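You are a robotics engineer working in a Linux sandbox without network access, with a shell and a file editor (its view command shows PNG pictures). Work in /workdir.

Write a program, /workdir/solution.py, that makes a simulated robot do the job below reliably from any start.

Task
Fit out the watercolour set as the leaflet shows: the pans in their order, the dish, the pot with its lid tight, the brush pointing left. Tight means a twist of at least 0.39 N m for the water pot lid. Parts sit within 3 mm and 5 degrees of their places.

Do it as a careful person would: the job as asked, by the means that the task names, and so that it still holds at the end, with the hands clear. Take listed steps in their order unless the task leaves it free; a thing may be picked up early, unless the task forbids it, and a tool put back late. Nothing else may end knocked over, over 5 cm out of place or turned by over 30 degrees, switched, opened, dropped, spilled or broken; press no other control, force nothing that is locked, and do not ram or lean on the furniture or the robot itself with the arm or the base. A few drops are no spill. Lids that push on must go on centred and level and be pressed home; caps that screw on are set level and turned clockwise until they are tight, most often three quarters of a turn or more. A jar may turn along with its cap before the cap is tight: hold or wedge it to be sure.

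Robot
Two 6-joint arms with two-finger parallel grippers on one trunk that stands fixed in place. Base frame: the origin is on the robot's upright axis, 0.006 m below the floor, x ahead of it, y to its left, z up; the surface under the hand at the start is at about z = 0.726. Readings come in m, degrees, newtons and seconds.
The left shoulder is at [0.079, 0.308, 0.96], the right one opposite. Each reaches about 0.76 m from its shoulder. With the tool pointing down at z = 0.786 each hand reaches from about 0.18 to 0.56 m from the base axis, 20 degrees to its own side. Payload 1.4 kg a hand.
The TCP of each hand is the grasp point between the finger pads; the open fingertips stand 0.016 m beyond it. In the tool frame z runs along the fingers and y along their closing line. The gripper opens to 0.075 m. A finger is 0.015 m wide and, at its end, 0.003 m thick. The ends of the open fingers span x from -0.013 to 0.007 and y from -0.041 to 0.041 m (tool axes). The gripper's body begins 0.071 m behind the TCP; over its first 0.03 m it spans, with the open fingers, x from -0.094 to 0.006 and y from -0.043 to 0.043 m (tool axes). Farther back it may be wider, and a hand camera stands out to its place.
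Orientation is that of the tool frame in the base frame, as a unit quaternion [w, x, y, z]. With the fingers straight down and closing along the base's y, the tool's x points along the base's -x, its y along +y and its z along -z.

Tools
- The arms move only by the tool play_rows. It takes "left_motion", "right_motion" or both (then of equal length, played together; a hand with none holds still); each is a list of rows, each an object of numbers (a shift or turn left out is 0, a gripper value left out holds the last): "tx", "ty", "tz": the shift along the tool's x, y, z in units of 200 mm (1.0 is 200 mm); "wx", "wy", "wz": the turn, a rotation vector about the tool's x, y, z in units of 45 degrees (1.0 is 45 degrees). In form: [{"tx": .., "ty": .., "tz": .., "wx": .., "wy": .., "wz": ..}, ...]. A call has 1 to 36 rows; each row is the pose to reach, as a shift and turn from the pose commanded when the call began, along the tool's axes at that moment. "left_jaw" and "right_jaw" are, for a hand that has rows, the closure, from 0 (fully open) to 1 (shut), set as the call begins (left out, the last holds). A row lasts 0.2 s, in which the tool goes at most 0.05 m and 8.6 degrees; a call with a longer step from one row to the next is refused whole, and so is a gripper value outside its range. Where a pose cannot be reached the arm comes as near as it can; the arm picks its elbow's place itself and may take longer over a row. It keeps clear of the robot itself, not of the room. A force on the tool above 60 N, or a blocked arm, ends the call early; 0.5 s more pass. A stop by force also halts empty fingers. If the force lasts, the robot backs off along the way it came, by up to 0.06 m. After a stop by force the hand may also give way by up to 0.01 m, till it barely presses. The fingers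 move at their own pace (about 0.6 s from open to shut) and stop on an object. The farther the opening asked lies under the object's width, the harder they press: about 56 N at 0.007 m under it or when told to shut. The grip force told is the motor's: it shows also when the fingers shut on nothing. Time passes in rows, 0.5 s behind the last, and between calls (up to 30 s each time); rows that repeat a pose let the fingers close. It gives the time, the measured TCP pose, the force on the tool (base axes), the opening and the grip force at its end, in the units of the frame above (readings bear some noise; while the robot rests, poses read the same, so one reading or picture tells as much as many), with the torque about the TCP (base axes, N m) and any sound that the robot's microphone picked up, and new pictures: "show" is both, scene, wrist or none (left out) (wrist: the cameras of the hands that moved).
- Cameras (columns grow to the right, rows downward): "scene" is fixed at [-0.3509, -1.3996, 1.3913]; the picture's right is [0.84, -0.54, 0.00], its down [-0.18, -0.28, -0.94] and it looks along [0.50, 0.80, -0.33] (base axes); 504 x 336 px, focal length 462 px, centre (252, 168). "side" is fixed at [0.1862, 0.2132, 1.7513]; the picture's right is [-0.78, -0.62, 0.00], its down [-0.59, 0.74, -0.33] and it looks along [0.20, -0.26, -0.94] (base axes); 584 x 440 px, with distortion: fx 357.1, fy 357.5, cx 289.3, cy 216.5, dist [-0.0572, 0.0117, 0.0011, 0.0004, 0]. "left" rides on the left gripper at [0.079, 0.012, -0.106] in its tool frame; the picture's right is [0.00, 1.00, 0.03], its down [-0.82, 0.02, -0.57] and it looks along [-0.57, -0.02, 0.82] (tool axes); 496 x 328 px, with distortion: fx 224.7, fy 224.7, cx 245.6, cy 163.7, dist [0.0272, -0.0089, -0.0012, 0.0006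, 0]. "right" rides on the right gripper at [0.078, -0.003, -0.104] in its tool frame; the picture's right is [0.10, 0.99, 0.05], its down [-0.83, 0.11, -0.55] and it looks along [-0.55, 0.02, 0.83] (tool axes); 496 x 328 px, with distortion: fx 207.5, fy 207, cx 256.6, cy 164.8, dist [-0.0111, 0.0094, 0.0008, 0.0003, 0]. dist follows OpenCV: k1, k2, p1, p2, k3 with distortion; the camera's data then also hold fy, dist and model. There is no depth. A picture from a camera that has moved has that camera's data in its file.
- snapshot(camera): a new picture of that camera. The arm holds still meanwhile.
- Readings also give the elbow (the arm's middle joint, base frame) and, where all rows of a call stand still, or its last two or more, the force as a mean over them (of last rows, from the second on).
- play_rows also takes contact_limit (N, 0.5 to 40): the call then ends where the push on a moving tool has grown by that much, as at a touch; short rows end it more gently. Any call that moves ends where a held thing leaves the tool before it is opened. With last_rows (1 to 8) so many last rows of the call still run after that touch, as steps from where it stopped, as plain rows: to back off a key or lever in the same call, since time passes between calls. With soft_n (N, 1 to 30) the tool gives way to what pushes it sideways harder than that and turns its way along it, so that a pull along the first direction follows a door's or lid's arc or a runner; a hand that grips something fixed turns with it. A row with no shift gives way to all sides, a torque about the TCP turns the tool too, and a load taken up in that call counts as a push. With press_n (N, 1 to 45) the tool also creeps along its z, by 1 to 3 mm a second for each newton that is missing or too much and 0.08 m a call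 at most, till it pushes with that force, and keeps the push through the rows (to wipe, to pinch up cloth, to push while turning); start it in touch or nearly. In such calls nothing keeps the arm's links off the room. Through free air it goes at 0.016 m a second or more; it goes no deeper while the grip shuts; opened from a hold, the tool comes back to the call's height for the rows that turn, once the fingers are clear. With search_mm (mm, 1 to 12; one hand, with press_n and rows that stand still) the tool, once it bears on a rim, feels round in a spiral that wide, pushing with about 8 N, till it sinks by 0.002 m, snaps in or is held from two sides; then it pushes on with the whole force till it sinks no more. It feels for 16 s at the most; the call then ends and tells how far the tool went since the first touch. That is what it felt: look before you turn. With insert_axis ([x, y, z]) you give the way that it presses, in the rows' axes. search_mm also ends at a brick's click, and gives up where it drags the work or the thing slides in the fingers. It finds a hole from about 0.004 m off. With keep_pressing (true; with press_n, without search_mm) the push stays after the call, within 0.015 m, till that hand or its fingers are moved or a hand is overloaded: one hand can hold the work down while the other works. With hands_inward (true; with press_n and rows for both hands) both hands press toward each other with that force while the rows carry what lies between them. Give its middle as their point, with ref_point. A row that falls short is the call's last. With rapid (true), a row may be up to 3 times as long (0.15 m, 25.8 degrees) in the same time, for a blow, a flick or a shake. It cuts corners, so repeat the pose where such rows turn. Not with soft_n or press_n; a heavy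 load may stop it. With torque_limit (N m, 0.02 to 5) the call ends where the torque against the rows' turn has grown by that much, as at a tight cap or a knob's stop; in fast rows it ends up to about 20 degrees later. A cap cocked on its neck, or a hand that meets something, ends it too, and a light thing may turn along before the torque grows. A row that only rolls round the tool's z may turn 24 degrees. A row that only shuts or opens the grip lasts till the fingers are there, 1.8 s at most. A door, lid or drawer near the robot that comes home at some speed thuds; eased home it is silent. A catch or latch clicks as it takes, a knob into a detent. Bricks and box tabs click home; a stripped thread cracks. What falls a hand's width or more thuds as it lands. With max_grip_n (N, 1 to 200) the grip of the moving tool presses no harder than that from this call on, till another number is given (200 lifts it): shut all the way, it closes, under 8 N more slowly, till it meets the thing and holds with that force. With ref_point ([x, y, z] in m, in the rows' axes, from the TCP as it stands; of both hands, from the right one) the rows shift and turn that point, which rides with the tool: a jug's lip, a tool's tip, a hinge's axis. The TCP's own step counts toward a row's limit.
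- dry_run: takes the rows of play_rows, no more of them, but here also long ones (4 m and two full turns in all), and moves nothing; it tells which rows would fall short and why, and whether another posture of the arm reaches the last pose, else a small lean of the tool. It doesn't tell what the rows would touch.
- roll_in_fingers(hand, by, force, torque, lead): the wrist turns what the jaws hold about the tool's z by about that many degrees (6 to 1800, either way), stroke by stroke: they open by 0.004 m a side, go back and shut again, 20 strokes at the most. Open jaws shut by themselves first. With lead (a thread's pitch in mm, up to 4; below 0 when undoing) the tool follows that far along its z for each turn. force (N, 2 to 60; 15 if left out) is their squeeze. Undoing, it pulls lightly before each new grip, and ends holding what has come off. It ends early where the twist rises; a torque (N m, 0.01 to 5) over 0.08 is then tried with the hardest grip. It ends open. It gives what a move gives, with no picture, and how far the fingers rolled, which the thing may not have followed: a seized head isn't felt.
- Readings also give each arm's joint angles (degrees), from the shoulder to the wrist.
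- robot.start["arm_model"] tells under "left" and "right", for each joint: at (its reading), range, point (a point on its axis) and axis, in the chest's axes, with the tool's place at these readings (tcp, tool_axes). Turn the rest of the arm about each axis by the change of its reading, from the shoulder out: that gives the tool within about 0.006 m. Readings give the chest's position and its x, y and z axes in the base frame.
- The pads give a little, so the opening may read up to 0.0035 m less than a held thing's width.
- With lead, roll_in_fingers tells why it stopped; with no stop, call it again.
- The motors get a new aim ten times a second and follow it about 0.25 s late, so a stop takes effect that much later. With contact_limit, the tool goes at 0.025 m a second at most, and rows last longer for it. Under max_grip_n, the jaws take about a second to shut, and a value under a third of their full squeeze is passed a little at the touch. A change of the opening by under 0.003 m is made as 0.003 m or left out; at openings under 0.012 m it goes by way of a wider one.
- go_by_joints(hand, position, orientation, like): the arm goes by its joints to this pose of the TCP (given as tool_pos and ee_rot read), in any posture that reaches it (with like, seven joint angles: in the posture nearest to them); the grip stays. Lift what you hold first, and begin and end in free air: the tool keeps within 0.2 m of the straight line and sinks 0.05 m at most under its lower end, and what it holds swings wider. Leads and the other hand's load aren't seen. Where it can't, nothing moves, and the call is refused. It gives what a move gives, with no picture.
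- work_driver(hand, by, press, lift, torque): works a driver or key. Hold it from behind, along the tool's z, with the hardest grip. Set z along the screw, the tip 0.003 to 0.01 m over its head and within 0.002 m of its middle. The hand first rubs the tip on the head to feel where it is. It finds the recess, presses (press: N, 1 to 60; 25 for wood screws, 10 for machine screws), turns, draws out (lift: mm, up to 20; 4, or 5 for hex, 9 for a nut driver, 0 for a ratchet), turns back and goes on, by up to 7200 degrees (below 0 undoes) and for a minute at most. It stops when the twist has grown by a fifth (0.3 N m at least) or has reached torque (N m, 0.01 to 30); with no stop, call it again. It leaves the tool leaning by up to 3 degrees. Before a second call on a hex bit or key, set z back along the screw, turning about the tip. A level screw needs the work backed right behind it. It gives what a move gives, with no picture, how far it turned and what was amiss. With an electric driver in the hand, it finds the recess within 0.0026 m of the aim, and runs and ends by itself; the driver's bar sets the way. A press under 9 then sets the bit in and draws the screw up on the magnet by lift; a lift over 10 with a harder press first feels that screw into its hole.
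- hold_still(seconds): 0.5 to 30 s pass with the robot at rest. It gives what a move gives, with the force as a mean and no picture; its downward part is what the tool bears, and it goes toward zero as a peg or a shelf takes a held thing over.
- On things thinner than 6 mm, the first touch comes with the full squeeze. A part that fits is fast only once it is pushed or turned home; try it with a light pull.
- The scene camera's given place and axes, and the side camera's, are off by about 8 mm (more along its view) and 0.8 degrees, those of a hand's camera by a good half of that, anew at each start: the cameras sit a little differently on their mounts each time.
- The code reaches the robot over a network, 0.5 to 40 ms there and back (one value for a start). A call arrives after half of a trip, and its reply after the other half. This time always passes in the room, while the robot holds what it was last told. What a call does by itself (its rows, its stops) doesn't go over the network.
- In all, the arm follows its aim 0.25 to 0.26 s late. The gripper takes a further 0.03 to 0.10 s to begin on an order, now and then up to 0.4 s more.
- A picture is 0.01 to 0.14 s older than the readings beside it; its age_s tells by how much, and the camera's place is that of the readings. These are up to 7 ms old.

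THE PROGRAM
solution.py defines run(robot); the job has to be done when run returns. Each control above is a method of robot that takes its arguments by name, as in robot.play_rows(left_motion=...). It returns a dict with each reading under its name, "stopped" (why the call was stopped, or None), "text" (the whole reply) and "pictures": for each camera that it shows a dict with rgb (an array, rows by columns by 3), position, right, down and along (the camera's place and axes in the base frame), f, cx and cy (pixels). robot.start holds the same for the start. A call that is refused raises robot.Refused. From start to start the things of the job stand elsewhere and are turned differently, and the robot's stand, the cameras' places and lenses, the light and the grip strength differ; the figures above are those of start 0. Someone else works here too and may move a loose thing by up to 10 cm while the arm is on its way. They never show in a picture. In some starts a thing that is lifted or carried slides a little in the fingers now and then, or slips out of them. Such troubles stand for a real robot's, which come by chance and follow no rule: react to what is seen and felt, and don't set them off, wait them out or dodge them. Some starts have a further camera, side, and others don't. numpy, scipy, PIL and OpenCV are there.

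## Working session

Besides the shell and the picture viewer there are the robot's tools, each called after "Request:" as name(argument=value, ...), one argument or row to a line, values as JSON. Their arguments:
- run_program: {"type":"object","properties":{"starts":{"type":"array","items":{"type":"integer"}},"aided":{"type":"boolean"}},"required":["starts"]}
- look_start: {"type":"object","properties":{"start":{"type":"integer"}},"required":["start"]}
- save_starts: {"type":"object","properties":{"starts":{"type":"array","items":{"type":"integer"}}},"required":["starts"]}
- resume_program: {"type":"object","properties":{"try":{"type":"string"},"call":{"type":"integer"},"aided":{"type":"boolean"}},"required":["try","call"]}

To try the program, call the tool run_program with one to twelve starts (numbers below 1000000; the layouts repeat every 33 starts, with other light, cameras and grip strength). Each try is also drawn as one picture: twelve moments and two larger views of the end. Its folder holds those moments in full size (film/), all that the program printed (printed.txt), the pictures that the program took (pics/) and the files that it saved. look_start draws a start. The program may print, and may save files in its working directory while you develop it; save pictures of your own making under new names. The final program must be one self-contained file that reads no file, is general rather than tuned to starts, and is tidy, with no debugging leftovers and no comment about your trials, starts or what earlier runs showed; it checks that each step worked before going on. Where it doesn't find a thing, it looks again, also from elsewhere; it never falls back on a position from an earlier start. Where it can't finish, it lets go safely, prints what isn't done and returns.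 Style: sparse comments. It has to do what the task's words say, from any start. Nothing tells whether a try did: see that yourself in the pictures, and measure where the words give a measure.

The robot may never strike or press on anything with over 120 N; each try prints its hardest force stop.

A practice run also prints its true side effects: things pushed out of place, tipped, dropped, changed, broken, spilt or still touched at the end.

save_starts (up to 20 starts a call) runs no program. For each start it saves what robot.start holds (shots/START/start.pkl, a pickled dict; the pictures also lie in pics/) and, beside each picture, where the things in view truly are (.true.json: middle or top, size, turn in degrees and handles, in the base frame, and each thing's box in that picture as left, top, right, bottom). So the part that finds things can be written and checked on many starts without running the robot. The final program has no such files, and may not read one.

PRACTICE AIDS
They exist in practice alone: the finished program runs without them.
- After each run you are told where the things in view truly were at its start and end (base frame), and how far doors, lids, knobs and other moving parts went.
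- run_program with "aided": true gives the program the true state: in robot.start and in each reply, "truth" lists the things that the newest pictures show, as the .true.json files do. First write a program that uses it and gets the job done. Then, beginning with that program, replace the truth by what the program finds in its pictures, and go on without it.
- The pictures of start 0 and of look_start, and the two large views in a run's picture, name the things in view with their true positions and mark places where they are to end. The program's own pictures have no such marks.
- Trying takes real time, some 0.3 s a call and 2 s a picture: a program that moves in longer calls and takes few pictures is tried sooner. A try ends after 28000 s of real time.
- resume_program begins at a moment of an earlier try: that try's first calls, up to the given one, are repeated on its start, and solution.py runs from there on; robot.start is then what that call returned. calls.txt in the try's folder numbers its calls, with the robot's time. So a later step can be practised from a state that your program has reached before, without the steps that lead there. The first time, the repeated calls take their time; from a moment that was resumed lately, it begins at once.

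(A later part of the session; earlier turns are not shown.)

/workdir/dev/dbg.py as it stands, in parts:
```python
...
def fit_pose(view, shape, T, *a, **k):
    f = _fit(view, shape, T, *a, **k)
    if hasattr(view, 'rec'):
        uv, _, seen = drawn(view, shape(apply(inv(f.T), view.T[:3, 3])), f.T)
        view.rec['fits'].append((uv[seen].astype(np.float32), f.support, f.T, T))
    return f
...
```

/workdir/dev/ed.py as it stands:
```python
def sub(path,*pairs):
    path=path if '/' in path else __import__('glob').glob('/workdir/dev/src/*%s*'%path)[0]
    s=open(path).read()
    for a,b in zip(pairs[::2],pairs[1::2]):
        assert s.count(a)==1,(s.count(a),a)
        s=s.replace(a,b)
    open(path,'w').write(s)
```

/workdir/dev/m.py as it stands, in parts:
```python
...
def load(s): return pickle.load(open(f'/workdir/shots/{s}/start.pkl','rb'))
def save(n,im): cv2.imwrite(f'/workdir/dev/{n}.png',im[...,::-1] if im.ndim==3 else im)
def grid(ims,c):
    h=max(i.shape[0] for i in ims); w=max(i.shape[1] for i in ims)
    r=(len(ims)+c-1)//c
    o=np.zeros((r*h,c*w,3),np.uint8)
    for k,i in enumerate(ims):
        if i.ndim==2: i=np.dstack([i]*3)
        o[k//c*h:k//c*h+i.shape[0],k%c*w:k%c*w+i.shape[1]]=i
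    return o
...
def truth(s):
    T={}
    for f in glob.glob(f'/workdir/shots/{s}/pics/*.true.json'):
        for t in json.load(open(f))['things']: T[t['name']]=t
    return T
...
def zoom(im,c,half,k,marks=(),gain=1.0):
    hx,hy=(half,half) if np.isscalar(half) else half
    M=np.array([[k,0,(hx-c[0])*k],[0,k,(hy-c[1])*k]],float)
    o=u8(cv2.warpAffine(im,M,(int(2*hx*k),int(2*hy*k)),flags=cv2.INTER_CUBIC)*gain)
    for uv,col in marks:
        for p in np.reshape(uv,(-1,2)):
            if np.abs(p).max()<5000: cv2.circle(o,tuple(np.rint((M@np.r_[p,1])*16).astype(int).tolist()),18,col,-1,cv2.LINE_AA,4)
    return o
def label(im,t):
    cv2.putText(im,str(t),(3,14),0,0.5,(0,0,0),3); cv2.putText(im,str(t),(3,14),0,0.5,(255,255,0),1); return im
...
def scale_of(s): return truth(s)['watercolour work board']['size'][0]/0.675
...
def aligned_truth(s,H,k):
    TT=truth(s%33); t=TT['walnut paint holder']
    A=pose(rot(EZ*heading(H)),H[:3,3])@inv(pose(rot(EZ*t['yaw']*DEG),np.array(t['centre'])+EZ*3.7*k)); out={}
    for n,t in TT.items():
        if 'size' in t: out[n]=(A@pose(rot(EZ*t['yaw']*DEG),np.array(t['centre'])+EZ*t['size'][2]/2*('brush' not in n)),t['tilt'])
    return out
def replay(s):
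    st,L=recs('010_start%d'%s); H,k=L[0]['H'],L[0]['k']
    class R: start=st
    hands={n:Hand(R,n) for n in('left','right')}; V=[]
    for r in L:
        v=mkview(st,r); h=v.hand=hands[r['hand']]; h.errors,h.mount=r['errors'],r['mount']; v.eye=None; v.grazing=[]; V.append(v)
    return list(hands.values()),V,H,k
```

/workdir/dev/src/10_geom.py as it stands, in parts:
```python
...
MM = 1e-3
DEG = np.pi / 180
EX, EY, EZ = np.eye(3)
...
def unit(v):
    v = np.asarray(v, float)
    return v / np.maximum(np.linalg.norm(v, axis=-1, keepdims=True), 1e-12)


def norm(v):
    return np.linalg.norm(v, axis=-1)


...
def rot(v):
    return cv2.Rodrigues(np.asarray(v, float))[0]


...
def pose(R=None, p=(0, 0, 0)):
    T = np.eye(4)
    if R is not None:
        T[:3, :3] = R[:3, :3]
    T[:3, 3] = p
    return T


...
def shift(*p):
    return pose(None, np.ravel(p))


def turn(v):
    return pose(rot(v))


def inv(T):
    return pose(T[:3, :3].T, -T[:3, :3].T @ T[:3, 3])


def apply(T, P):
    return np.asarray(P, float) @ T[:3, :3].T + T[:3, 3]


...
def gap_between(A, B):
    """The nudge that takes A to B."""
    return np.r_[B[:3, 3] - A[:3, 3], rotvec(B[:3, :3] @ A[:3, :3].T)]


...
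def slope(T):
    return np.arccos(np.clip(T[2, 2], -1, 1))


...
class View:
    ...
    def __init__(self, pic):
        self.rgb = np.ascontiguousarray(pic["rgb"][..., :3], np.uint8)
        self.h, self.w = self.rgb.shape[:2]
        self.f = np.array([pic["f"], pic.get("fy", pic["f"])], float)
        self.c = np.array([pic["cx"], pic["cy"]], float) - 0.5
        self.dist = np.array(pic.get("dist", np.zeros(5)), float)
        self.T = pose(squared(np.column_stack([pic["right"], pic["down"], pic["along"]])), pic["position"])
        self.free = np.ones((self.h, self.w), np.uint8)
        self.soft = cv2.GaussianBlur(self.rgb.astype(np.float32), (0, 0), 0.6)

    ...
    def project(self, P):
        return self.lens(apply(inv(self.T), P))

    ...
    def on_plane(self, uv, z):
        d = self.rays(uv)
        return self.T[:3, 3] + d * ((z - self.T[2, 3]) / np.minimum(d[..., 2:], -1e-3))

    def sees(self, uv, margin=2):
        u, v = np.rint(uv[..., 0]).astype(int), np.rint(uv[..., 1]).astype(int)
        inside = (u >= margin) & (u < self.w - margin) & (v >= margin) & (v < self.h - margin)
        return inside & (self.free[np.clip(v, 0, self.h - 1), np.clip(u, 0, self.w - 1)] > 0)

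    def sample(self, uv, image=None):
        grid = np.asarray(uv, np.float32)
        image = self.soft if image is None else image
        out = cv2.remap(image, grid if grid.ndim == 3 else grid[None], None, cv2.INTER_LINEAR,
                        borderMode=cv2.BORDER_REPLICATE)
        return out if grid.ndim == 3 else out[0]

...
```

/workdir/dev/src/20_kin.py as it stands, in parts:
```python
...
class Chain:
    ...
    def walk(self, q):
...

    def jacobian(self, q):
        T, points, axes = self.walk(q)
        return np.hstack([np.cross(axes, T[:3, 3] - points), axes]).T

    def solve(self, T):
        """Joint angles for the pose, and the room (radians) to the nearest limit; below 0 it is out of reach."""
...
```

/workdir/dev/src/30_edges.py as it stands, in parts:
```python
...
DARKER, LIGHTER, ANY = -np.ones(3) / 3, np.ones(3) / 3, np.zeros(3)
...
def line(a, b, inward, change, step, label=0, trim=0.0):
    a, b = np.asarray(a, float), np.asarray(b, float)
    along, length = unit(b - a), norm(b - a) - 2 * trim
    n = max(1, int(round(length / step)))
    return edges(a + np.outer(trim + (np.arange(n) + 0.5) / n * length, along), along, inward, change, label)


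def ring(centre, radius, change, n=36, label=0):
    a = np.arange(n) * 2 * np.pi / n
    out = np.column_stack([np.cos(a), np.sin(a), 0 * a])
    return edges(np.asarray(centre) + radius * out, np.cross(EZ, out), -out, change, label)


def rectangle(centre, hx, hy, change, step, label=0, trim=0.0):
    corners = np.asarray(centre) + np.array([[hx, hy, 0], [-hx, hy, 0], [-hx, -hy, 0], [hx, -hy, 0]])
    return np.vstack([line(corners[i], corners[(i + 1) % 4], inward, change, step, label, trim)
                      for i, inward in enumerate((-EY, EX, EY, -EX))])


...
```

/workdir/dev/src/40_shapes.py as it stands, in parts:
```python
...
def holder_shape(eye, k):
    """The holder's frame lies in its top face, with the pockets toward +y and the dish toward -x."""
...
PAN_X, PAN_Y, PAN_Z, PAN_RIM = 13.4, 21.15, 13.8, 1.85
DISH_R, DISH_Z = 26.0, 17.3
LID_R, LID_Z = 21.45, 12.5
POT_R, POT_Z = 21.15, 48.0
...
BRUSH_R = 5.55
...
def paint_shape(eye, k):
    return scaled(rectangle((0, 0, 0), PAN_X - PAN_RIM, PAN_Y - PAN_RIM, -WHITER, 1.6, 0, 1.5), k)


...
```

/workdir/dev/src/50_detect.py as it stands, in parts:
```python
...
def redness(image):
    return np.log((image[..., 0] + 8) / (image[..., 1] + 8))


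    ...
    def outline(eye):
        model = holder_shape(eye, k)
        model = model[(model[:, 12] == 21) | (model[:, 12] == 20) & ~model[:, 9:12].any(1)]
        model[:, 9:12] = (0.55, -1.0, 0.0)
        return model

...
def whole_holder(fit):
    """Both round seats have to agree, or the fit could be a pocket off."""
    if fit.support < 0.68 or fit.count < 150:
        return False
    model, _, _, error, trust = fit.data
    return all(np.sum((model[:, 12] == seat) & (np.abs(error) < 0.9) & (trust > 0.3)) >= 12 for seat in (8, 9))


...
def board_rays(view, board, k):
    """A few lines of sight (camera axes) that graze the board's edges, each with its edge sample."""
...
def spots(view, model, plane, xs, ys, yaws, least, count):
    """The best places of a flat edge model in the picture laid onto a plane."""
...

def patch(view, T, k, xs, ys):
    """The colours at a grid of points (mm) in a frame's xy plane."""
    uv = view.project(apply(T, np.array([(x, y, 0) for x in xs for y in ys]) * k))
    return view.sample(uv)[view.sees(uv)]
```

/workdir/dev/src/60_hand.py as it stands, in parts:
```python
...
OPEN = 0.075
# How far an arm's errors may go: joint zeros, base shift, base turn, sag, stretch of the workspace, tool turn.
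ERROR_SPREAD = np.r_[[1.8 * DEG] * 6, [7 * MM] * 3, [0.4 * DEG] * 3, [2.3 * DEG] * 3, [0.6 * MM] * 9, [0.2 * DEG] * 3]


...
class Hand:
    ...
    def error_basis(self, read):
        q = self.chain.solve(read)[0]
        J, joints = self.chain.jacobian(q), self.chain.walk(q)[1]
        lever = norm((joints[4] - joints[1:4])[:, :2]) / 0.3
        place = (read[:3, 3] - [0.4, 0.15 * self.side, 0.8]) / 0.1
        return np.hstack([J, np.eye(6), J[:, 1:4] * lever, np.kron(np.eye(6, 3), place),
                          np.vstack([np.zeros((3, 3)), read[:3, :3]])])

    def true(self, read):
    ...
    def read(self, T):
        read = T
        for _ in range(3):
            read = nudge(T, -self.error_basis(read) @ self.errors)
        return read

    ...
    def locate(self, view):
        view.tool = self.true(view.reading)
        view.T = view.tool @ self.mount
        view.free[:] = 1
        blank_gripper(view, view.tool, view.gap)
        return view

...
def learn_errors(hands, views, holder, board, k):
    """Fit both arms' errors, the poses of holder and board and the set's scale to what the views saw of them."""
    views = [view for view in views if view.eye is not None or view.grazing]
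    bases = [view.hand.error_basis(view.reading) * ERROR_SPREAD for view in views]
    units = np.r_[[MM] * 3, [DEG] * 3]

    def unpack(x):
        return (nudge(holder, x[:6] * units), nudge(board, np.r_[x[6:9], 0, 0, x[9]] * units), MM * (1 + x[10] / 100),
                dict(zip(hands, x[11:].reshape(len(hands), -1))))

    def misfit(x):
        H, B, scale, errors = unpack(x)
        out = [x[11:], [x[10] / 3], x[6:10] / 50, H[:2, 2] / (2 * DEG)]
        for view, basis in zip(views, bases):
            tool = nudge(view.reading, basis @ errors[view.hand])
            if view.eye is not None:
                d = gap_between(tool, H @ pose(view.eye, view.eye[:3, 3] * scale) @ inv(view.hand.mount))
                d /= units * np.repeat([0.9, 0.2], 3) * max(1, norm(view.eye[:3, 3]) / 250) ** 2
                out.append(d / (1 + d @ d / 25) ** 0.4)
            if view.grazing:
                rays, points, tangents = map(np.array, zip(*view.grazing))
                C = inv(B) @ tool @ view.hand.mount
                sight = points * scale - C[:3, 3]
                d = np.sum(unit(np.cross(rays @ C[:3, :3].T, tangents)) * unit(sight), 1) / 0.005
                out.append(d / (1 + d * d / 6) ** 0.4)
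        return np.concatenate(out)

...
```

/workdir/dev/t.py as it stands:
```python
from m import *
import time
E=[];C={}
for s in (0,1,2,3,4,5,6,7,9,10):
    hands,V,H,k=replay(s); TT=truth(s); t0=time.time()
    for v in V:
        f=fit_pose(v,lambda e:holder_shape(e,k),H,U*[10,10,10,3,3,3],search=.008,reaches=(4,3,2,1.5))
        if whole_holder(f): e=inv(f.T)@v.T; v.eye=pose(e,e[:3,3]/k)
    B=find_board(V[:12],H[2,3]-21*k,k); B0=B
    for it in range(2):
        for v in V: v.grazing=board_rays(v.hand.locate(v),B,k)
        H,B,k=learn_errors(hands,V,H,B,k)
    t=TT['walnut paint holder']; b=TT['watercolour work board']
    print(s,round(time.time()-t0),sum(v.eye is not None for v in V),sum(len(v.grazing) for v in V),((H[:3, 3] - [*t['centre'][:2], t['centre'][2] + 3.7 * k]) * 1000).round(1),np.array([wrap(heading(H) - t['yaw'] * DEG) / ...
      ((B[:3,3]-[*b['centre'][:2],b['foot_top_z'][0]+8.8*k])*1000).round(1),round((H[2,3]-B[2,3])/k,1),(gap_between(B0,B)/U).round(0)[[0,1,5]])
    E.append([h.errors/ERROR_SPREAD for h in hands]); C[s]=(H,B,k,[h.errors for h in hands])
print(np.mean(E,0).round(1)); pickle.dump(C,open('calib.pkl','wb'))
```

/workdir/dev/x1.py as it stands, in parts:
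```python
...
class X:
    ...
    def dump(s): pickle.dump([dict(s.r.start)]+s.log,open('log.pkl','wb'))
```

View /workdir/dev/a.png

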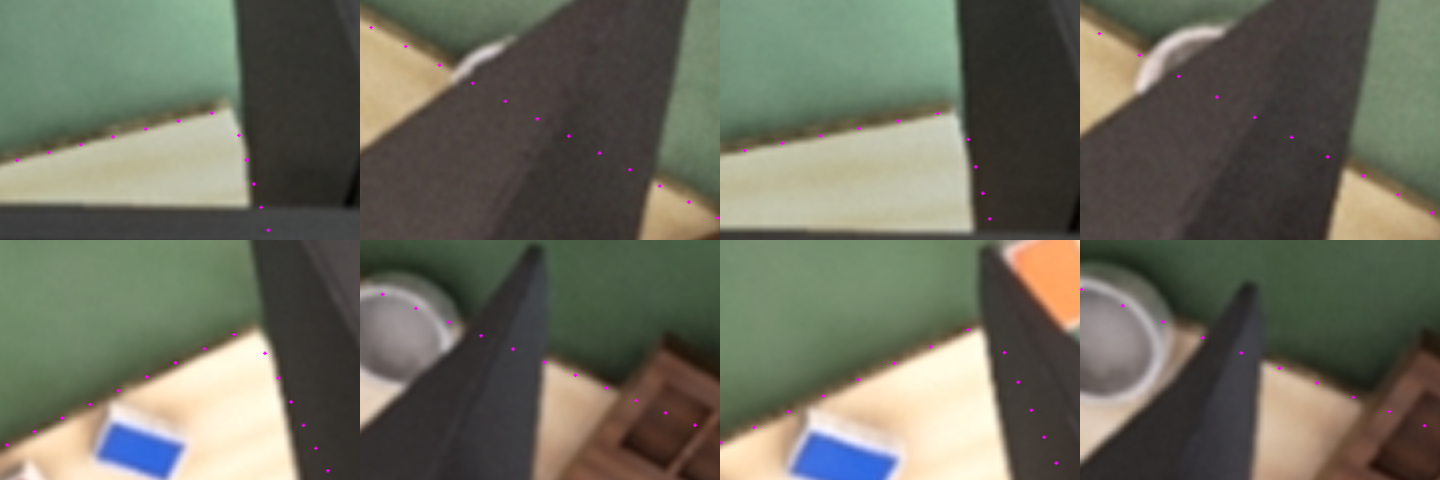

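```bash
cd /workdir/dev; cat > t2.py <<'EOF'
from m import *
data=[]
for s in (0,3,4,5,6,9,10):
    hands,V,H,k=replay(s); TT=truth(s); kt=scale_of(s)*MM
    t=TT['walnut paint holder']; Ht=pose(rot(EZ*t['yaw']*DEG),[*t['centre'][:2],(t['foot_top_z'][0]+21*kt+t['centre'][2]+3.7*kt)/2])
    for v in V:
        f=fit_pose(v,lambda e:holder_shape(e,kt),H,U*[10,10,10,3,3,3],search=.008,reaches=(4,3,2,1.5))
        if whole_holder(f):
            h=v.hand; tool=Ht@inv(f.T)@v.T@inv(h.mount); q=h.chain.solve(v.reading)[0]
            data.append(dict(s=s,h=h.name,q=q,d=gap_between(v.reading,tool),J=h.chain.jacobian(q),w=h.chain.walk(q),read=v.reading,dist=norm(f.T[:3,3]-v.T[:3,3]),H=Ht,mount=h.mount))
pickle.dump(data,open('arm.pkl','wb'))
EOF
python3 t2.py; cat > t3.py <<'EOF'
from m import *
data=pickle.load(open('arm.pkl','rb'))
def skew(v): return np.cross(v,-np.eye(3))
def feats(r):
    T,P,A=r['w']; J=r['J']; R=r['read'][:3,:3]; p=r['read'][:3,3]
    com=apply(T,[-.03,0,-.1]); tq=lambda c,j: np.cross(c-P[j],-EZ)@A[j]
    g=np.array([0,tq(com,1)*.9+tq(P[3],1)*.9+tq(P[2],1)*1.2,tq(com,2)*.9+tq(P[3],2)*.9,tq(com,3)*.9+tq(P[4],3)*.4,tq(com,4)*.9,tq(com,5)*.9])*9.8
    c=R@r['mount'][:3,3]
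    F=dict(off=(J*2*DEG,'arm'),base=(np.eye(6)[:,:3]*7*MM,'arm'),grav=(J[:,1:5]*g[1:5]*np.array([.3,.3,3,3])*DEG,'arm'),
      gravS=(J[:,1:5]*g[1:5]*np.array([1,1,1,1])*DEG*3,'all'),offS=(J*2*DEG,'all'),
      camrot=(np.vstack([skew(c)@R,R])*.25*DEG,'arm'),toolrot=(np.vstack([0*R,R])*.3*DEG,'arm'),toolrotS=(np.vstack([0*R,R])*1*DEG,'all'),
      toolsh=(np.vstack([R,0*R])*1*MM,'arm'),toolshS=(np.vstack([R,0*R])*5*MM,'all'),
      hold=(np.column_stack([np.eye(6)[:,:3]*.3*MM,np.r_[np.cross(EZ,p-r['H'][:3,3]),EZ]*.3*DEG]),'start'),
      link=(np.vstack([np.column_stack([unit(P[2]-P[1]),unit(P[3]-P[2]),unit(P[4]-P[3])]),np.zeros((3,3))])*2*MM,'arm'),
      gain=(J*(r['q']-[0,.5,1.5,.8,1.57,0])*.005,'arm'),baserot=(np.eye(6)[:,3:]*.4*DEG,'arm'),
      stretch=(np.kron(np.eye(6,3),(p-[.4,0,.8])/.1)*.6*MM,'arm'),
      sign=(J[:,3:5]*np.tanh(g[3:5]/.1)*.5*DEG,'arm'))
    return F
FE=[feats(r) for r in data]
def fit(use,show=(),ns=(.5,.12)):
    cols={}; n=0
    for r,F in zip(data,FE):
        for u in use:
            key=(u,)+{'arm':(r['s'],r['h']),'start':(r['s'],),'all':()}[F[u][1]]
            if key not in cols: cols[key]=slice(n,n+F[u][0].shape[1]); n+=F[u][0].shape[1]
    A=np.zeros((len(data),6,n)); y=np.zeros((len(data),6))
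    for i,(r,F) in enumerate(zip(data,FE)):
        w=1/(U*np.repeat(ns,3)*max(1,r['dist']/.25)**2)
        for u in use: A[i,:,cols[(u,)+{'arm':(r['s'],r['h']),'start':(r['s'],),'all':()}[F[u][1]]]]=F[u][0]*w[:,None]
        y[i]=r['d']*w
    A=A.reshape(-1,n); y=y.ravel(); N=A.T@A+np.eye(n); x=np.linalg.solve(N,A.T@y); e=y-A@x
    print(use[3:],'evid',round((e@e+x@x+np.linalg.slogdet(N)[1])/2),(e.reshape(-1,6).std(0)*np.repeat(ns,3)).round(2))
    for u in show:
        X=np.array([x[c] for k,c in cols.items() if k[0]==u]); print('   ',u,X.mean(0).round(2),X.std(0).round(2) if len(X)>1 else '')
b=['hold','off','toolrot']
if __name__=='__main__':
  fit(b); fit(b+['base'],['base']); fit(b+['grav'],['grav']); fit(b+['base','grav'],['base','grav','off','toolrot']); fit(b+['base','gravS'],['gravS'])
  for e in ('camrot','toolrotS','toolsh','toolshS','link','gain','baserot','stretch','sign','offS'): fit(b+['base','grav',e],[e])
EOF
python3 t3.py
```

```text
[] evid 2681 [1.5  1.36 0.88 0.18 0.21 0.25]
['base'] evid 2093 [1.39 0.98 0.59 0.16 0.19 0.25]
    base [0.14 0.23 0.33] [1.43 0.44 0.55]
['grav'] evid 2301 [1.25 1.29 0.68 0.16 0.16 0.25]
    grav [ 0.01 -0.04  0.44 -0.77] [0.38 1.45 0.28 0.75]
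['base', 'grav'] evid 1785 [1.19 0.81 0.55 0.13 0.12 0.25]
    base [0.12 0.18 0.05] [1.45 0.51 0.53]
    grav [ 0.04  0.23  0.45 -0.78] [0.18 0.76 0.23 0.89]
    off [-0.1  -0.07 -0.1   0.32  0.22  0.13] [0.36 0.49 0.56 1.51 0.72 0.78]
    toolrot [ 0.14 -1.34  0.44] [0.68 1.04 0.74]
['base', 'gravS'] evid 1829 [1.27 0.86 0.58 0.14 0.14 0.25]
    gravS [ 0.    0.03  0.49 -0.76] 
['base', 'grav', 'camrot'] evid 1776 [1.17 0.8  0.55 0.13 0.12 0.25]
    camrot [0.19 0.27 0.31] [0.53 0.62 0.54]
['base', 'grav', 'toolrotS'] evid 1771 [1.19 0.8  0.55 0.13 0.12 0.25]
    toolrotS [ 0.06 -0.48  0.53] 
['base', 'grav', 'toolsh'] evid 1740 [1.13 0.82 0.55 0.13 0.11 0.25]
    toolsh [ 1.01 -0.25 -0.12] [0.92 0.55 0.31]
['base', 'grav', 'toolshS'] evid 1752 [1.18 0.81 0.55 0.13 0.11 0.25]
    toolshS [ 0.27 -0.06 -0.2 ] 
['base', 'grav', 'link'] evid 1754 [1.14 0.82 0.48 0.13 0.12 0.25]
    link [-0.01 -0.11 -0.64] [1.19 0.92 0.36]
['base', 'grav', 'gain'] evid 1681 [1.17 0.81 0.5  0.13 0.11 0.21]
    gain [-0.54  0.08  0.38 -0.32 -0.02 -0.78] [0.74 0.33 0.94 0.48 0.08 0.58]
['base', 'grav', 'baserot'] evid 1747 [1.18 0.79 0.52 0.11 0.12 0.24]
    baserot [ 0.01 -1.14 -0.07] [0.86 0.5  0.59]
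['base', 'grav', 'stretch'] evid 1722 [1.11 0.72 0.46 0.13 0.12 0.25]
    stretch [-0.   -0.09 -0.49 -0.26 -0.35  0.53 -0.04 -0.19  0.36] [1.26 0.53 0.59 0.65 0.48 1.16 0.47 0.88 0.59]
['base', 'grav', 'sign'] evid 1770 [1.17 0.81 0.53 0.13 0.11 0.25]
    sign [-0.46 -0.13] [0.92 0.43]
['base', 'grav', 'offS'] evid 1791 [1.19 0.82 0.54 0.13 0.12 0.25]
    offS [-0.09 -0.06 -0.14  0.32  0.21  0.12] 
```

```bash
cd /workdir/dev; python3 - <<'EOF'
from ed import *
sub('./t2.py',"    for v in V:\n","    for i,v in enumerate(V):\n","data.append(dict(","data.append(dict(dq=(q-h.chain.solve(V[i-1].reading)[0])*(i not in (0,6,12,28)),")
sub('./t3.py',"      sign=(","      back=(J*np.tanh(r['dq']/.02)*.15*DEG,'arm'),backS=(J*np.tanh(r['dq']/.02)*1*DEG,'all'),com=(np.column_stack([J[:,j]*(np.cross(R[:,0],-EZ)@A[j]) for j in (3,4,5)])*DEG,'all'),yaw=(np.r_[np.cross(EZ,p),EZ][:,None]*1.5*DEG,'start'),pit=(np.column_stack([np.r_[np.cross(e,p-[0,0,.92]),e] for e in (EX,EY)])*1*DEG,'start'),\n      sign=(")
EOF
python3 t2.py; python3 - <<'EOF'
from t3 import *
c=b+['yaw','grav','gravS']
fit(c,['yaw']); fit(c+['back'],['back']); fit(c+['backS'],['backS']); c+=['back','backS']
for e in ('base','com','pit','camrot','toolrotS','toolsh','toolshS','link','gain','baserot','stretch','sign'): fit(c+[e],[e])
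fit(c+['com','toolsh','toolshS','link','pit','camrot'],['com','toolsh','toolshS','link','pit','camrot','gravS','grav','off','toolrot','backS'],(.3,.07))
EOF
```

```text
['yaw', 'grav', 'gravS'] evid 1870 [1.21 0.94 0.59 0.14 0.13 0.25]
    yaw [-0.8] [0.5]
['yaw', 'grav', 'gravS', 'back'] evid 1375 [0.94 0.77 0.43 0.11 0.1  0.12]
    back [-1.16 -0.35 -0.04 -0.47 -0.39 -1.25] [0.92 0.26 0.5  0.86 0.59 1.21]
['yaw', 'grav', 'gravS', 'backS'] evid 1525 [1.14 0.82 0.53 0.12 0.11 0.16]
    backS [-0.19 -0.06 -0.02 -0.07 -0.13 -0.21] 
['yaw', 'grav', 'gravS', 'back', 'backS', 'base'] evid 1327 [0.9  0.71 0.41 0.11 0.1  0.12]
    base [-0.04  0.35 -0.02] [0.75 0.44 0.45]
['yaw', 'grav', 'gravS', 'back', 'backS', 'com'] evid 1365 [0.93 0.76 0.43 0.11 0.1  0.12]
    com [-0.18  0.45 -0.11] 
['yaw', 'grav', 'gravS', 'back', 'backS', 'pit'] evid 1271 [0.89 0.67 0.35 0.08 0.1  0.12]
    pit [-0.15 -1.12] [0.24 0.4 ]
['yaw', 'grav', 'gravS', 'back', 'backS', 'camrot'] evid 1357 [0.91 0.76 0.43 0.11 0.1  0.12]
    camrot [0.05 0.03 0.19] [0.59 0.39 0.76]
['yaw', 'grav', 'gravS', 'back', 'backS', 'toolrotS'] evid 1366 [0.93 0.77 0.43 0.11 0.1  0.12]
    toolrotS [-0.   -0.24  0.35] 
['yaw', 'grav', 'gravS', 'back', 'backS', 'toolsh'] evid 1347 [0.9  0.74 0.43 0.11 0.1  0.12]
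    toolsh [ 0.51 -0.13 -0.02] [0.69 0.77 0.57]
['yaw', 'grav', 'gravS', 'back', 'backS', 'toolshS'] evid 1366 [0.93 0.77 0.43 0.11 0.1  0.12]
    toolshS [ 0.14 -0.04 -0.04] 
['yaw', 'grav', 'gravS', 'back', 'backS', 'link'] evid 1327 [0.88 0.74 0.39 0.11 0.1  0.12]
    link [-0.05  0.1  -0.1 ] [0.94 0.76 0.47]
['yaw', 'grav', 'gravS', 'back', 'backS', 'gain'] evid 1336 [0.9  0.7  0.41 0.11 0.1  0.11]
    gain [-0.25  0.12 -0.04  0.09  0.03  0.07] [1.15 0.3  1.06 0.38 0.05 0.55]
['yaw', 'grav', 'gravS', 'back', 'backS', 'baserot'] evid 1320 [0.88 0.75 0.41 0.1  0.09 0.11]
    baserot [-0.43 -0.85 -0.15] [0.86 0.88 0.68]
['yaw', 'grav', 'gravS', 'back', 'backS', 'stretch'] evid 1281 [0.82 0.59 0.35 0.11 0.1  0.12]
    stretch [ 0.11  0.02 -0.71 -0.44 -0.54  0.04  0.39 -0.06  0.09] [1.03 0.88 1.   0.9  0.73 1.17 0.47 0.68 0.46]
['yaw', 'grav', 'gravS', 'back', 'backS', 'sign'] evid 1362 [0.92 0.76 0.43 0.11 0.1  0.12]
    sign [-0.22  0.24] [0.7  0.64]
['yaw', 'grav', 'gravS', 'back', 'backS', 'com', 'toolsh', 'toolshS', 'link', 'pit', 'camrot'] evid 2214 [0.74 0.63 0.31 0.07 0.09 0.12]
    com [ 0.07  0.44 -0.02] 
    toolsh [ 0. -0.  0.] [0.91 0.53 0.36]
    toolshS [ 0.18 -0.02  0.06] 
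    link [-0.23  0.22  0.14] [1.36 0.87 0.64]
    pit [-0.14 -1.18] [0.25 0.49]
    camrot [-0.04 -0.02  0.01] [0.4  0.32 0.27]
    gravS [ 0.01 -0.04  0.37 -0.49] 
    grav [ 0.   -0.    0.03 -0.03] [0.13 0.64 0.13 0.79]
    off [-0.13  0.44  0.07  0.32 -0.09  0.17] [0.93 0.45 0.52 1.48 0.78 0.79]
    toolrot [-0.05 -0.02  0.02] [0.41 0.63 0.15]
    backS [-0.18 -0.06 -0.01 -0.09 -0.16 -0.23] 
```

```bash
cd /workdir/dev; python3 - <<'EOF'
from ed import *
sub('hand','''# How far an arm's errors may go: joint zeros, base shift, base turn, sag, stretch of the workspace, tool turn.
ERROR_SPREAD = np.r_[[1.8 * DEG] * 6, [7 * MM] * 3, [0.4 * DEG] * 3, [2.3 * DEG] * 3, [0.6 * MM] * 9, [0.2 * DEG] * 3]
''','''# How far an arm's errors may go: trunk turn, joint zeros, sag, tool turn, base shift, stretch of the workspace.
ERROR_SPREAD = np.r_[np.r_[[1.8] * 3, 1.8, 1.2, 1.2, 3, 1.6, 1.6, 0.3, 0.5, 2, 1.5, [0.2] * 3] * DEG,
                     [4 * MM] * 3, [0.4 * MM] * 9]
''','''        J, joints = self.chain.jacobian(q), self.chain.walk(q)[1]
        lever = norm((joints[4] - joints[1:4])[:, :2]) / 0.3
        place = (read[:3, 3] - [0.4, 0.15 * self.side, 0.8]) / 0.1
        return np.hstack([J, np.eye(6), J[:, 1:4] * lever, np.kron(np.eye(6, 3), place),
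                          np.vstack([np.zeros((3, 3)), read[:3, :3]])])
''','''        _, joints, axes = self.chain.walk(q)
        about = lambda axes, points: np.hstack([np.cross(axes, read[:3, 3] - points), axes]).T
        J = about(axes, joints)
        lever = np.sum(np.cross(EZ, apply(read, [-0.02, 0, -0.1]) - joints) * axes, 1) / 0.1
        place = (read[:3, 3] - [0.4, 0.15 * self.side, 0.8]) / 0.1
        return np.hstack([about(np.eye(3), self.chain.base * EZ), J, (J * lever)[:, 1:5],
                          about(read[:3, :3].T, read[:3, 3]), np.eye(6, 3), np.kron(np.eye(6, 3), place)])
''','''        out = [x[11:], [x[10] / 3], x[6:10] / 50, H[:2, 2] / (2 * DEG)]
''','''        one_trunk = (errors[hands[0]] - errors[hands[1]])[:3] * 6
        out = [x[11:], one_trunk, [x[10] / 3], x[6:10] / 50, H[:2, 2] / (2 * DEG)]
''')
sub('kin','''    def jacobian(self, q):
        T, points, axes = self.walk(q)
        return np.hstack([np.cross(axes, T[:3, 3] - points), axes]).T

''','')
EOF
python3 t.py
```

```text
Traceback (most recent call last):
  File "/workdir/dev/t.py", line 11, in <module>
    for v in V: v.grazing=board_rays(v.hand.locate(v),B,k)
                                     ~~~~~~~~~~~~~^^^
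  File "/workdir/dev/src/60_hand.py", line 134, in locate
    view.tool = self.true(view.reading)
                ~~~~~~~~~^^^^^^^^^^^^^^
  File "/workdir/dev/src/60_hand.py", line 49, in true
    return nudge(read, self.error_basis(read) @ self.errors)
                       ~~~~~~~~~~~~~~~~~~~~~~~^~~~~~~~~~~~~
ValueError: matmul: Input operand 1 has a mismatch in its core dimension 0, with gufunc signature (n?,k),(k,m?)->(n?,m?) (size 27 is different from 28)
```

```bash
cd /workdir/dev; python3 - <<'EOF'
from ed import *
sub('./m.py',"h.errors,h.mount=r['errors'],r['mount']","h.mount=r['mount']")
sub('./t.py',"board_rays(v.hand.locate(v),B,k)","board_rays(v.hand.locate(v) if it else v,B,k)")
open('m.py','a').write('''def calibrated(s):
    hands,V,H,k=replay(s); H,B,k,E=pickle.load(open('/workdir/dev/calib.pkl','rb'))[s]
    for h,e in zip(hands,E): h.errors=e
    return hands,[v.hand.locate(v) for v in V],H,B,k
''')
EOF
python3 t.py
```

```text
0 4 22 198 [ 1.   6.5 -3.4] [ 1.53  0.6  -0.37] [-0.9  8.1 -3.1] 21.8 [12.  2.  2.]
1 4 20 218 [ 8.8  4.6 -4.9] [ 0.77 -1.04  0.13] [ 7.6  6.  -6.4] 19.9 [ 7. -1.  1.]
2 4 26 204 [-10.7   9.    0.5] [ 0.33 -0.89  0.17] [-10.8   9.7  -0. ] 21.5 [18. -2.  3.]
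3 5 22 230 [ 0.  12.4 -3.3] [2.49 0.46 0.8 ] [-0.2 17.3 -4.1] 21.2 [15.  0. -2.]
4 4 22 214 [-5.3 17.5 -2.7] [ 2.75  0.77 -0.  ] [-7.  21.5 -3. ] 21.1 [10.  5.  3.]
5 4 23 212 [-10.    2.4  -5.6] [ 1.03  0.52 -0.1 ] [-11.8   2.7  -5.9] 20.9 [ 9. -5.  2.]
6 4 18 218 [-1.9  1.2 -2. ] [ 0.52  0.42 -0.38] [-2.8  2.5 -1.6] 20.8 [10. -2.  1.]
7 4 20 218 [ 1.8 -5.  -1.9] [-0.49 -0.56 -0.45] [ 0.5 -7.3 -2.8] 21.3 [ 8. -0.  0.]
9 4 22 208 [-5.   1.7 -2.1] [ 0.58  0.59 -0.3 ] [-6.5  1.4 -2.3] 21.2 [12.  0.  1.]
10 4 17 202 [-2.1  9.4 -5.5] [1.45 0.61 0.09] [-3.4 11.5 -5.8] 21.4 [13. -7. -0.]
[[ 0.  -0.4 -0.  -0.4  0.3  0.3  0.6  0.   0.1  0.4 -0.   0.4 -0.2 -0.1 -1.  -0.1  0.2  0.1 -0.2 -0.6 -0.2  0.3 -0.5 -0.8 -0.1 -0.1 -0.   0. ]
 [ 0.  -0.3 -0.   0.4  0.3  0.2 -0.3 -0.2  0.6  0.2 -0.   0.5 -0.1  0.3 -0.4  0.2 -0.2 -0.1  0.2  0.2 -0.1 -0.1  0.1 -0.5  0.4  0.1  0.1  0.2]]
```

```bash
cd /workdir/dev; python3 - <<'EOF'
from ed import *
sub('hand','''    units = np.r_[[MM] * 3, [DEG] * 3]

    def unpack''','''    units = np.r_[[MM] * 3, [DEG] * 3]
    level = 0.1 * DEG if slope(holder) < 1.3 * DEG and any(view.grazing for view in views) else 2 * DEG

    def unpack''','H[:2, 2] / (2 * DEG)]','H[:2, 2] / level]')
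sub('geom','''        self.soft = cv2''','''        self.white = np.percentile(self.rgb[::3, ::3].mean(2), 98)
        self.soft = cv2''')
EOF
cat >> src/50_detect.py <<'EOF'


def colours_at(view, T, points):
    uv = view.project(apply(T, points[:, :3]))
    return view.sample(uv)[view.sees(uv) | (view.sees(uv).sum() == 0)]


def looks_like_pan(view, T, k):
    paint = colours_at(view, T, rectangle((0, 0, 0), 6, 13, ANY, 3) * k)
    rim = colours_at(view, T, rectangle((0, 0, 0), PAN_X - 0.5, PAN_Y - 0.5, ANY, 3) * k).min(1)
    return paint.std(0).mean() < 0.05 * view.white and np.percentile(rim, 65) > 0.5 * view.white


def looks_like_dish(view, T, k):
    glaze = colours_at(view, T, np.vstack([ring((0, 0, 0), r, ANY, 16) for r in (6, 15, 24)]) * k)
    return np.percentile(glaze.min(1), 15) > 0.4 * view.white and np.median(glaze.min(1) / glaze.max(1)) > 0.74


def looks_like_pot(view, T, k):
    red, green, blue = np.median(colours_at(view, T, np.vstack([ring((0, 0, z), 10, ANY, 16) for z in (0, -20)]) * k), 0)
    return min(green, blue) > 1.25 * red + 4 and 0.65 < (blue + 3) / (green + 3) < 1.5


def looks_like_lid(view, T, k):
    top = colours_at(view, T, np.vstack([ring((0, 0, 0), r, ANY, 16) for r in (6, 15)]) * k)
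    return top.std(0).mean() < 0.05 * view.white and np.ptp(top.mean(0)) < 0.3 * top.mean() + 6


def looks_like_brush(view, T, k):
    handle, hair = [redness(colours_at(view, T, line(a * EX, b * EX, EY, ANY, 4) * k)) for a, b in ((-28, 80), (-85, -40))]
    return np.percentile(handle, 20) > max(0.25, np.median(hair))


class Kind:
    """A sort of part: its half sizes and height, its edges on any ground and on dark ground, and its symmetry."""

    def __init__(self, half, height, outline, shape, period, check, top=None):
        self.half, self.height, self.outline, self.shape = np.array(half), height, outline, shape
        self.period, self.check, self.top = period, check, top or height


PAN = Kind((PAN_X, PAN_Y), PAN_Z, paint_shape, pan_shape, np.pi, looks_like_pan)
DISH = Kind((DISH_R, DISH_R), DISH_Z, dish_shape, dish_shape, 0, looks_like_dish)
POT = Kind((POT_R, POT_R), POT_Z, pot_shape, pot_shape, 0, looks_like_pot)
LID = Kind((LID_R, LID_R), LID_Z, lid_shape, lid_shape, 0, looks_like_lid)
BRUSH = Kind((96.3, BRUSH_R), BRUSH_R, brush_shape, brush_shape, 2 * np.pi, looks_like_brush, top=15.0)


def sightings(view, kind, ground, k):
    """Fits of all that looks like a part of this kind, standing at about that height."""
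    middle = view.on_plane((view.c[0], 0.4 * view.h), ground + kind.top * k)
    span = np.arange(-0.27, 0.27, 1.5 * MM)
    flat = kind.outline(EZ, k)
    yaws = np.arange(0, kind.period, 3.5 / kind.half.max()) if kind.period else [0.0]
    found = []
    for T in spots(view, flat[flat[:, 12] == 0], shift(middle), span, span, yaws, 0.45, 24 if kind is PAN else 6):
        fits = [fit_pose(view, lambda eye: kind.outline(eye, k), start, np.r_[[8 * MM] * 3, 7 * DEG, 7 * DEG, 10 * DEG],
                         search=25 * MM if kind is BRUSH else 5 * MM)
                for start in ([T, T @ shift(60 * k, 0, 0) @ turn(EZ * np.pi)] if kind is BRUSH else [T])]
        found += [fit for fit in fits if fit.count > 0.62 * len(flat) and fit.support > 0.7 and kind.check(view, fit.T, k)]
    return found
EOF
python3 - <<'EOF'
import re
s=open('/workdir/dev/src/50_detect.py').read()
a=s.index('def patch'); b=s.index('def colours_at')
open('/workdir/dev/src/50_detect.py','w').write(s[:a]+s[b:])
EOF
python3 t.py | head -10 | cut -c1-90; cat > t2.py <<'EOF'
from m import *
import time
names=[n+' paint pan' for n in 'yellow orange red purple blue green brown black'.split()]
D={}
for s in map(int,sys.argv[1].split(',')):
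    hands,V,H,B,k=calibrated(s); A=aligned_truth(s,H,k); line_=''; t0=time.time()
    for kn,kind,ns in (('pan',PAN,names),('dish',DISH,['mixing dish']),('pot',POT,['water pot']),('lid',LID,['water pot lid']),('brush',BRUSH,['red paint brush'])):
        out=[]
        for vi,v in enumerate(V):
            if (v.hand.name=='left')!=(kind is PAN): continue
            for f in sightings(v,kind,B[2,3]-.003,k):
                n=min(ns,key=lambda n:norm(A[n][0][:2,3]-f.T[:2,3])); d=gap_between(A[n][0],f.T)[:3]*1000
                out.append(dict(n=n if norm(d[:2])<20 else None,sup=f.support,vi=vi,T=f.T,crop=zoom(v.rgb,v.project(f.T[:3,3]),30,1)))
        D[s,kn]=out; line_+=' %s %s'%(kn,[sum(o['n']==n for o in out) for n in ns+[None]])
    print(s,round(time.time()-t0),line_,flush=True)
pickle.dump(D,open('det%s.pkl'%sys.argv[2],'wb'))
EOF
export OMP_NUM_THREADS=1 OPENBLAS_NUM_THREADS=1; python3 t2.py 0,1,2,3,4 a & python3 t2.py 5,6,7,9,10 b; wait
```

```text
0 4 22 198 [ 2.3  7.1 -0.1] [ 1.58  0.12 -0.3 ] [0.1 8.9 1.4] 20.5 [13.  3.  2.]
1 4 20 218 [ 8.8  4.6 -4.9] [ 0.77 -1.04  0.13] [ 7.6  6.  -6.4] 19.9 [ 7. -1.  1.]
2 5 26 204 [-10.7   9.    0.5] [ 0.33 -0.89  0.17] [-10.8   9.7  -0. ] 21.5 [18. -2.  3.]
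3 5 22 230 [ 0.8 12.5  0.1] [2.57 0.11 0.85] [ 0.5 17.5  0.2] 20.4 [15.  0. -2.]
4 5 22 210 [-3.8 17.8  2.6] [2.77 0.13 0.11] [-5.3 21.9  3.4] 20.0 [12.  5.  3.]
5 4 23 216 [-8.6  2.4 -2.7] [ 0.98  0.09 -0.  ] [-10.2   2.8  -2.5] 20.5 [11. -5.  2.]
6 4 18 220 [-0.8  1.6  0.1] [ 0.54  0.1  -0.26] [-1.7  2.5  1.1] 20.1 [11. -2.  1.]
7 4 20 218 [ 1.8 -5.  -1.9] [-0.49 -0.56 -0.45] [ 0.5 -7.3 -2.8] 21.3 [ 8. -0.  0.]
9 4 22 208 [-3.6  2.1  1.3] [ 0.66  0.12 -0.16] [-5.   1.8  1.7] 20.7 [14.  1.  1.]
10 4 17 204 [-0.6  9.9 -2.1] [1.47 0.12 0.25] [-1.8 11.9 -1.7] 20.8 [14. -6. -0.]
5 19  pan [0, 2, 6, 3, 9, 8, 5, 5, 29] dish [6, 0] pot [9, 0] lid [7, 3] brush [6, 10]
0 19  pan [6, 8, 4, 5, 5, 7, 5, 5, 16] dish [8, 0] pot [7, 0] lid [7, 1] brush [7, 2]
1 19  pan [5, 5, 4, 2, 5, 10, 8, 6, 47] dish [6, 0] pot [5, 0] lid [8, 3] brush [8, 0]
6 19  pan [10, 6, 8, 8, 6, 7, 9, 6, 17] dish [6, 0] pot [5, 0] lid [3, 6] brush [8, 1]
2 19  pan [2, 9, 5, 3, 1, 6, 4, 5, 25] dish [8, 0] pot [9, 0] lid [9, 3] brush [8, 0]
7 20  pan [3, 9, 7, 10, 12, 6, 7, 5, 32] dish [7, 0] pot [6, 0] lid [6, 2] brush [11, 8]
3 20  pan [3, 7, 0, 2, 8, 9, 10, 7, 30] dish [10, 0] pot [9, 0] lid [10, 3] brush [12, 1]
9 20  pan [1, 0, 7, 10, 6, 6, 7, 6, 21] dish [5, 0] pot [6, 0] lid [7, 0] brush [12, 18]
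4 19  pan [2, 5, 7, 7, 9, 9, 8, 7, 52] dish [8, 0] pot [9, 0] lid [8, 1] brush [18, 14]
10 19  pan [4, 5, 7, 8, 9, 8, 6, 10, 17] dish [8, 0] pot [7, 0] lid [5, 2] brush [2, 1]
```

```bash
cd /workdir/dev; cat > t3.py <<'EOF'
from m import *
D={**pickle.load(open('deta.pkl','rb')),**pickle.load(open('detb.pkl','rb'))}; o=[]
for s,n in ((5,'yellow'),(9,'yellow'),(9,'orange'),(3,'red'),(2,'blue'),(4,'yellow')):
    hands,V,H,B,k=calibrated(s); T=aligned_truth(s,H,k)[n+' paint pan'][0]
    vs=sorted([v for v in V[:6]+V[12:28] if v.sees(v.project(T[:3,3]),6)],key=lambda v:norm(v.T[:3,3]-T[:3,3]))[:10]
    o+=[label(zoom(v.rgb,v.project(T[:3,3]),30,2),V.index(v)) for v in vs]+[np.zeros((9,9,3),np.uint8)]*(10-len(vs))
top=grid(o,10); o=[]; C=pickle.load(open('calib.pkl','rb'))
for (s,kn),out in D.items():
    for r in out:
        p=apply(inv(C[s][0]),r['T'][:3,3])
        if r['n'] is None and (abs(p[0])>.135 or abs(p[1])>.085): o.append(label(r['crop'].copy(),kn[0]+str(s)))
print(len(o)); save('a',np.vstack([top,grid(o[::max(1,len(o)//100+1)],20)]))
EOF
python3 t3.py
```

```text
320
```

View /workdir/dev/a.png

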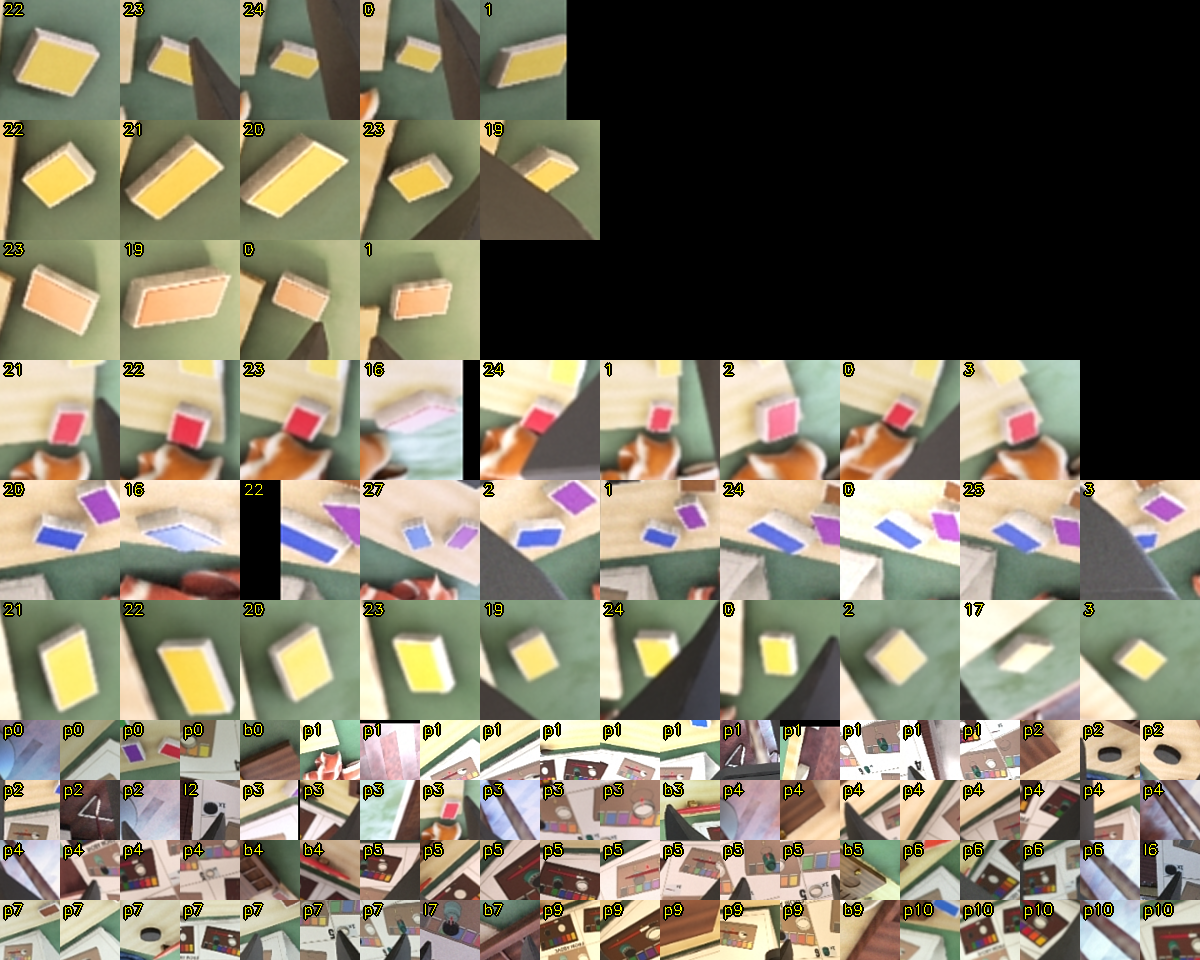

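```bash
cd /workdir/dev; cat > t3.py <<'EOF'
from m import *
for s,n in ((3,'red'),(3,'purple'),(2,'blue'),(2,'purple'),(1,'yellow'),(0,'red')):
    hands,V,H,B,k=calibrated(s); T=aligned_truth(s,H,k)[n+' paint pan'][0]
    vs=sorted([v for v in V[:6]+V[12:28] if v.sees(v.project(T[:3,3]),6)],key=lambda v:norm(v.T[:3,3]-T[:3,3]))[:4]
    for v in vs:
        f=fit_pose(v,lambda e:paint_shape(e,k),T,U*[30,30,.1,.1,.1,10],search=.025,reaches=(4,3,2,1.5))
        g=fit_pose(v,lambda e:paint_shape(e,k),f.T,U*[30,30,30,.1,.1,10],reaches=(4,3,2,1.5))
        m,_,_,e,_=f.data
        print(s,n,V.index(v),(gap_between(T,f.T)/U)[[0,1,5]].round(1),round(f.support,2),'bias px',np.median(e).round(2),'free dz',round((g.T-T)[2,3]*1000,1),round(g.support,2),'dist',norm(v.T[:3,3]-T[:3,3]).round(2))
EOF
python3 t3.py
```

```text
3 red 21 [13.1  4.2 -0.9] 0.81 bias px 0.32 free dz -19.2 0.97 dist 0.37
3 red 22 [23.5 -2.5  0.3] 0.67 bias px 0.45 free dz -19.5 0.77 dist 0.42
3 red 23 [ 4.9  0.9 -0.7] 0.79 bias px 0.42 free dz -20.2 0.81 dist 0.48
3 red 16 [  7.3 -26.2  -4.2] 0.44 bias px 0.06 free dz -0.4 0.4 dist 0.49
3 purple 21 [11.7  2.9 -1.7] 0.91 bias px 0.3 free dz -16.9 0.91 dist 0.37
3 purple 20 [ 4.7 -0.1 -0.5] 0.93 bias px 0.33 free dz -14.7 1.0 dist 0.38
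3 purple 16 [-26.4  -7.3  19.4] 0.4 bias px -0.25 free dz 14.9 0.67 dist 0.4
3 purple 17 [-19.2 -13.6   3.6] 0.69 bias px 0.02 free dz 0.2 0.69 dist 0.44
2 blue 20 [-2.7  0.1 -0.1] 1.0 bias px 0.21 free dz -7.5 1.0 dist 0.4
2 blue 16 [ 21.7 -18.   28.8] 0.36 bias px 0.01 free dz -1.1 0.34 dist 0.43
2 blue 22 [ 2.4 -0.9 -1. ] 1.0 bias px -0.02 free dz 0.9 1.0 dist 0.51
2 blue 27 [-22.5  14.6   1.4] 0.57 bias px 0.07 free dz -17.7 0.6 dist 0.53
2 purple 21 [ 5.9  1.  -0.2] 1.0 bias px 0.21 free dz -7.6 1.0 dist 0.37
2 purple 20 [-2.6  0.   0.1] 1.0 bias px 0.35 free dz -11.6 1.0 dist 0.38
2 purple 22 [ 1.6 -1.1  0. ] 0.97 bias px 0.14 free dz -6.4 0.97 dist 0.46
2 purple 19 [-4.2 -0.6 -0.1] 1.0 bias px 0.29 free dz -12.9 1.0 dist 0.47
1 yellow 20 [-3.8  0.8 -0.7] 0.97 bias px 0.51 free dz -15.4 1.0 dist 0.3
1 yellow 21 [ 1.4 -3.4 -0.7] 1.0 bias px 0.39 free dz -9.6 1.0 dist 0.31
1 yellow 19 [-2.  -0.8 -1.3] 1.0 bias px 0.45 free dz -17.8 1.0 dist 0.38
1 yellow 16 [-23.1 -16.8  -3.9] 0.49 bias px -0.1 free dz -28.4 0.49 dist 0.4
0 red 21 [ 5.7 -5.8 -0.6] 1.0 bias px 0.2 free dz -6.3 1.0 dist 0.34
0 red 20 [-3.6 -3.3 -0.6] 1.0 bias px 0.36 free dz -11.7 1.0 dist 0.35
0 red 16 [27.3 10.7 28.4] 0.37 bias px -0.11 free dz 21.5 0.51 dist 0.4
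0 red 19 [ 4.1 -5.9  0.2] 0.99 bias px 0.13 free dz -7.4 1.0 dist 0.44
```

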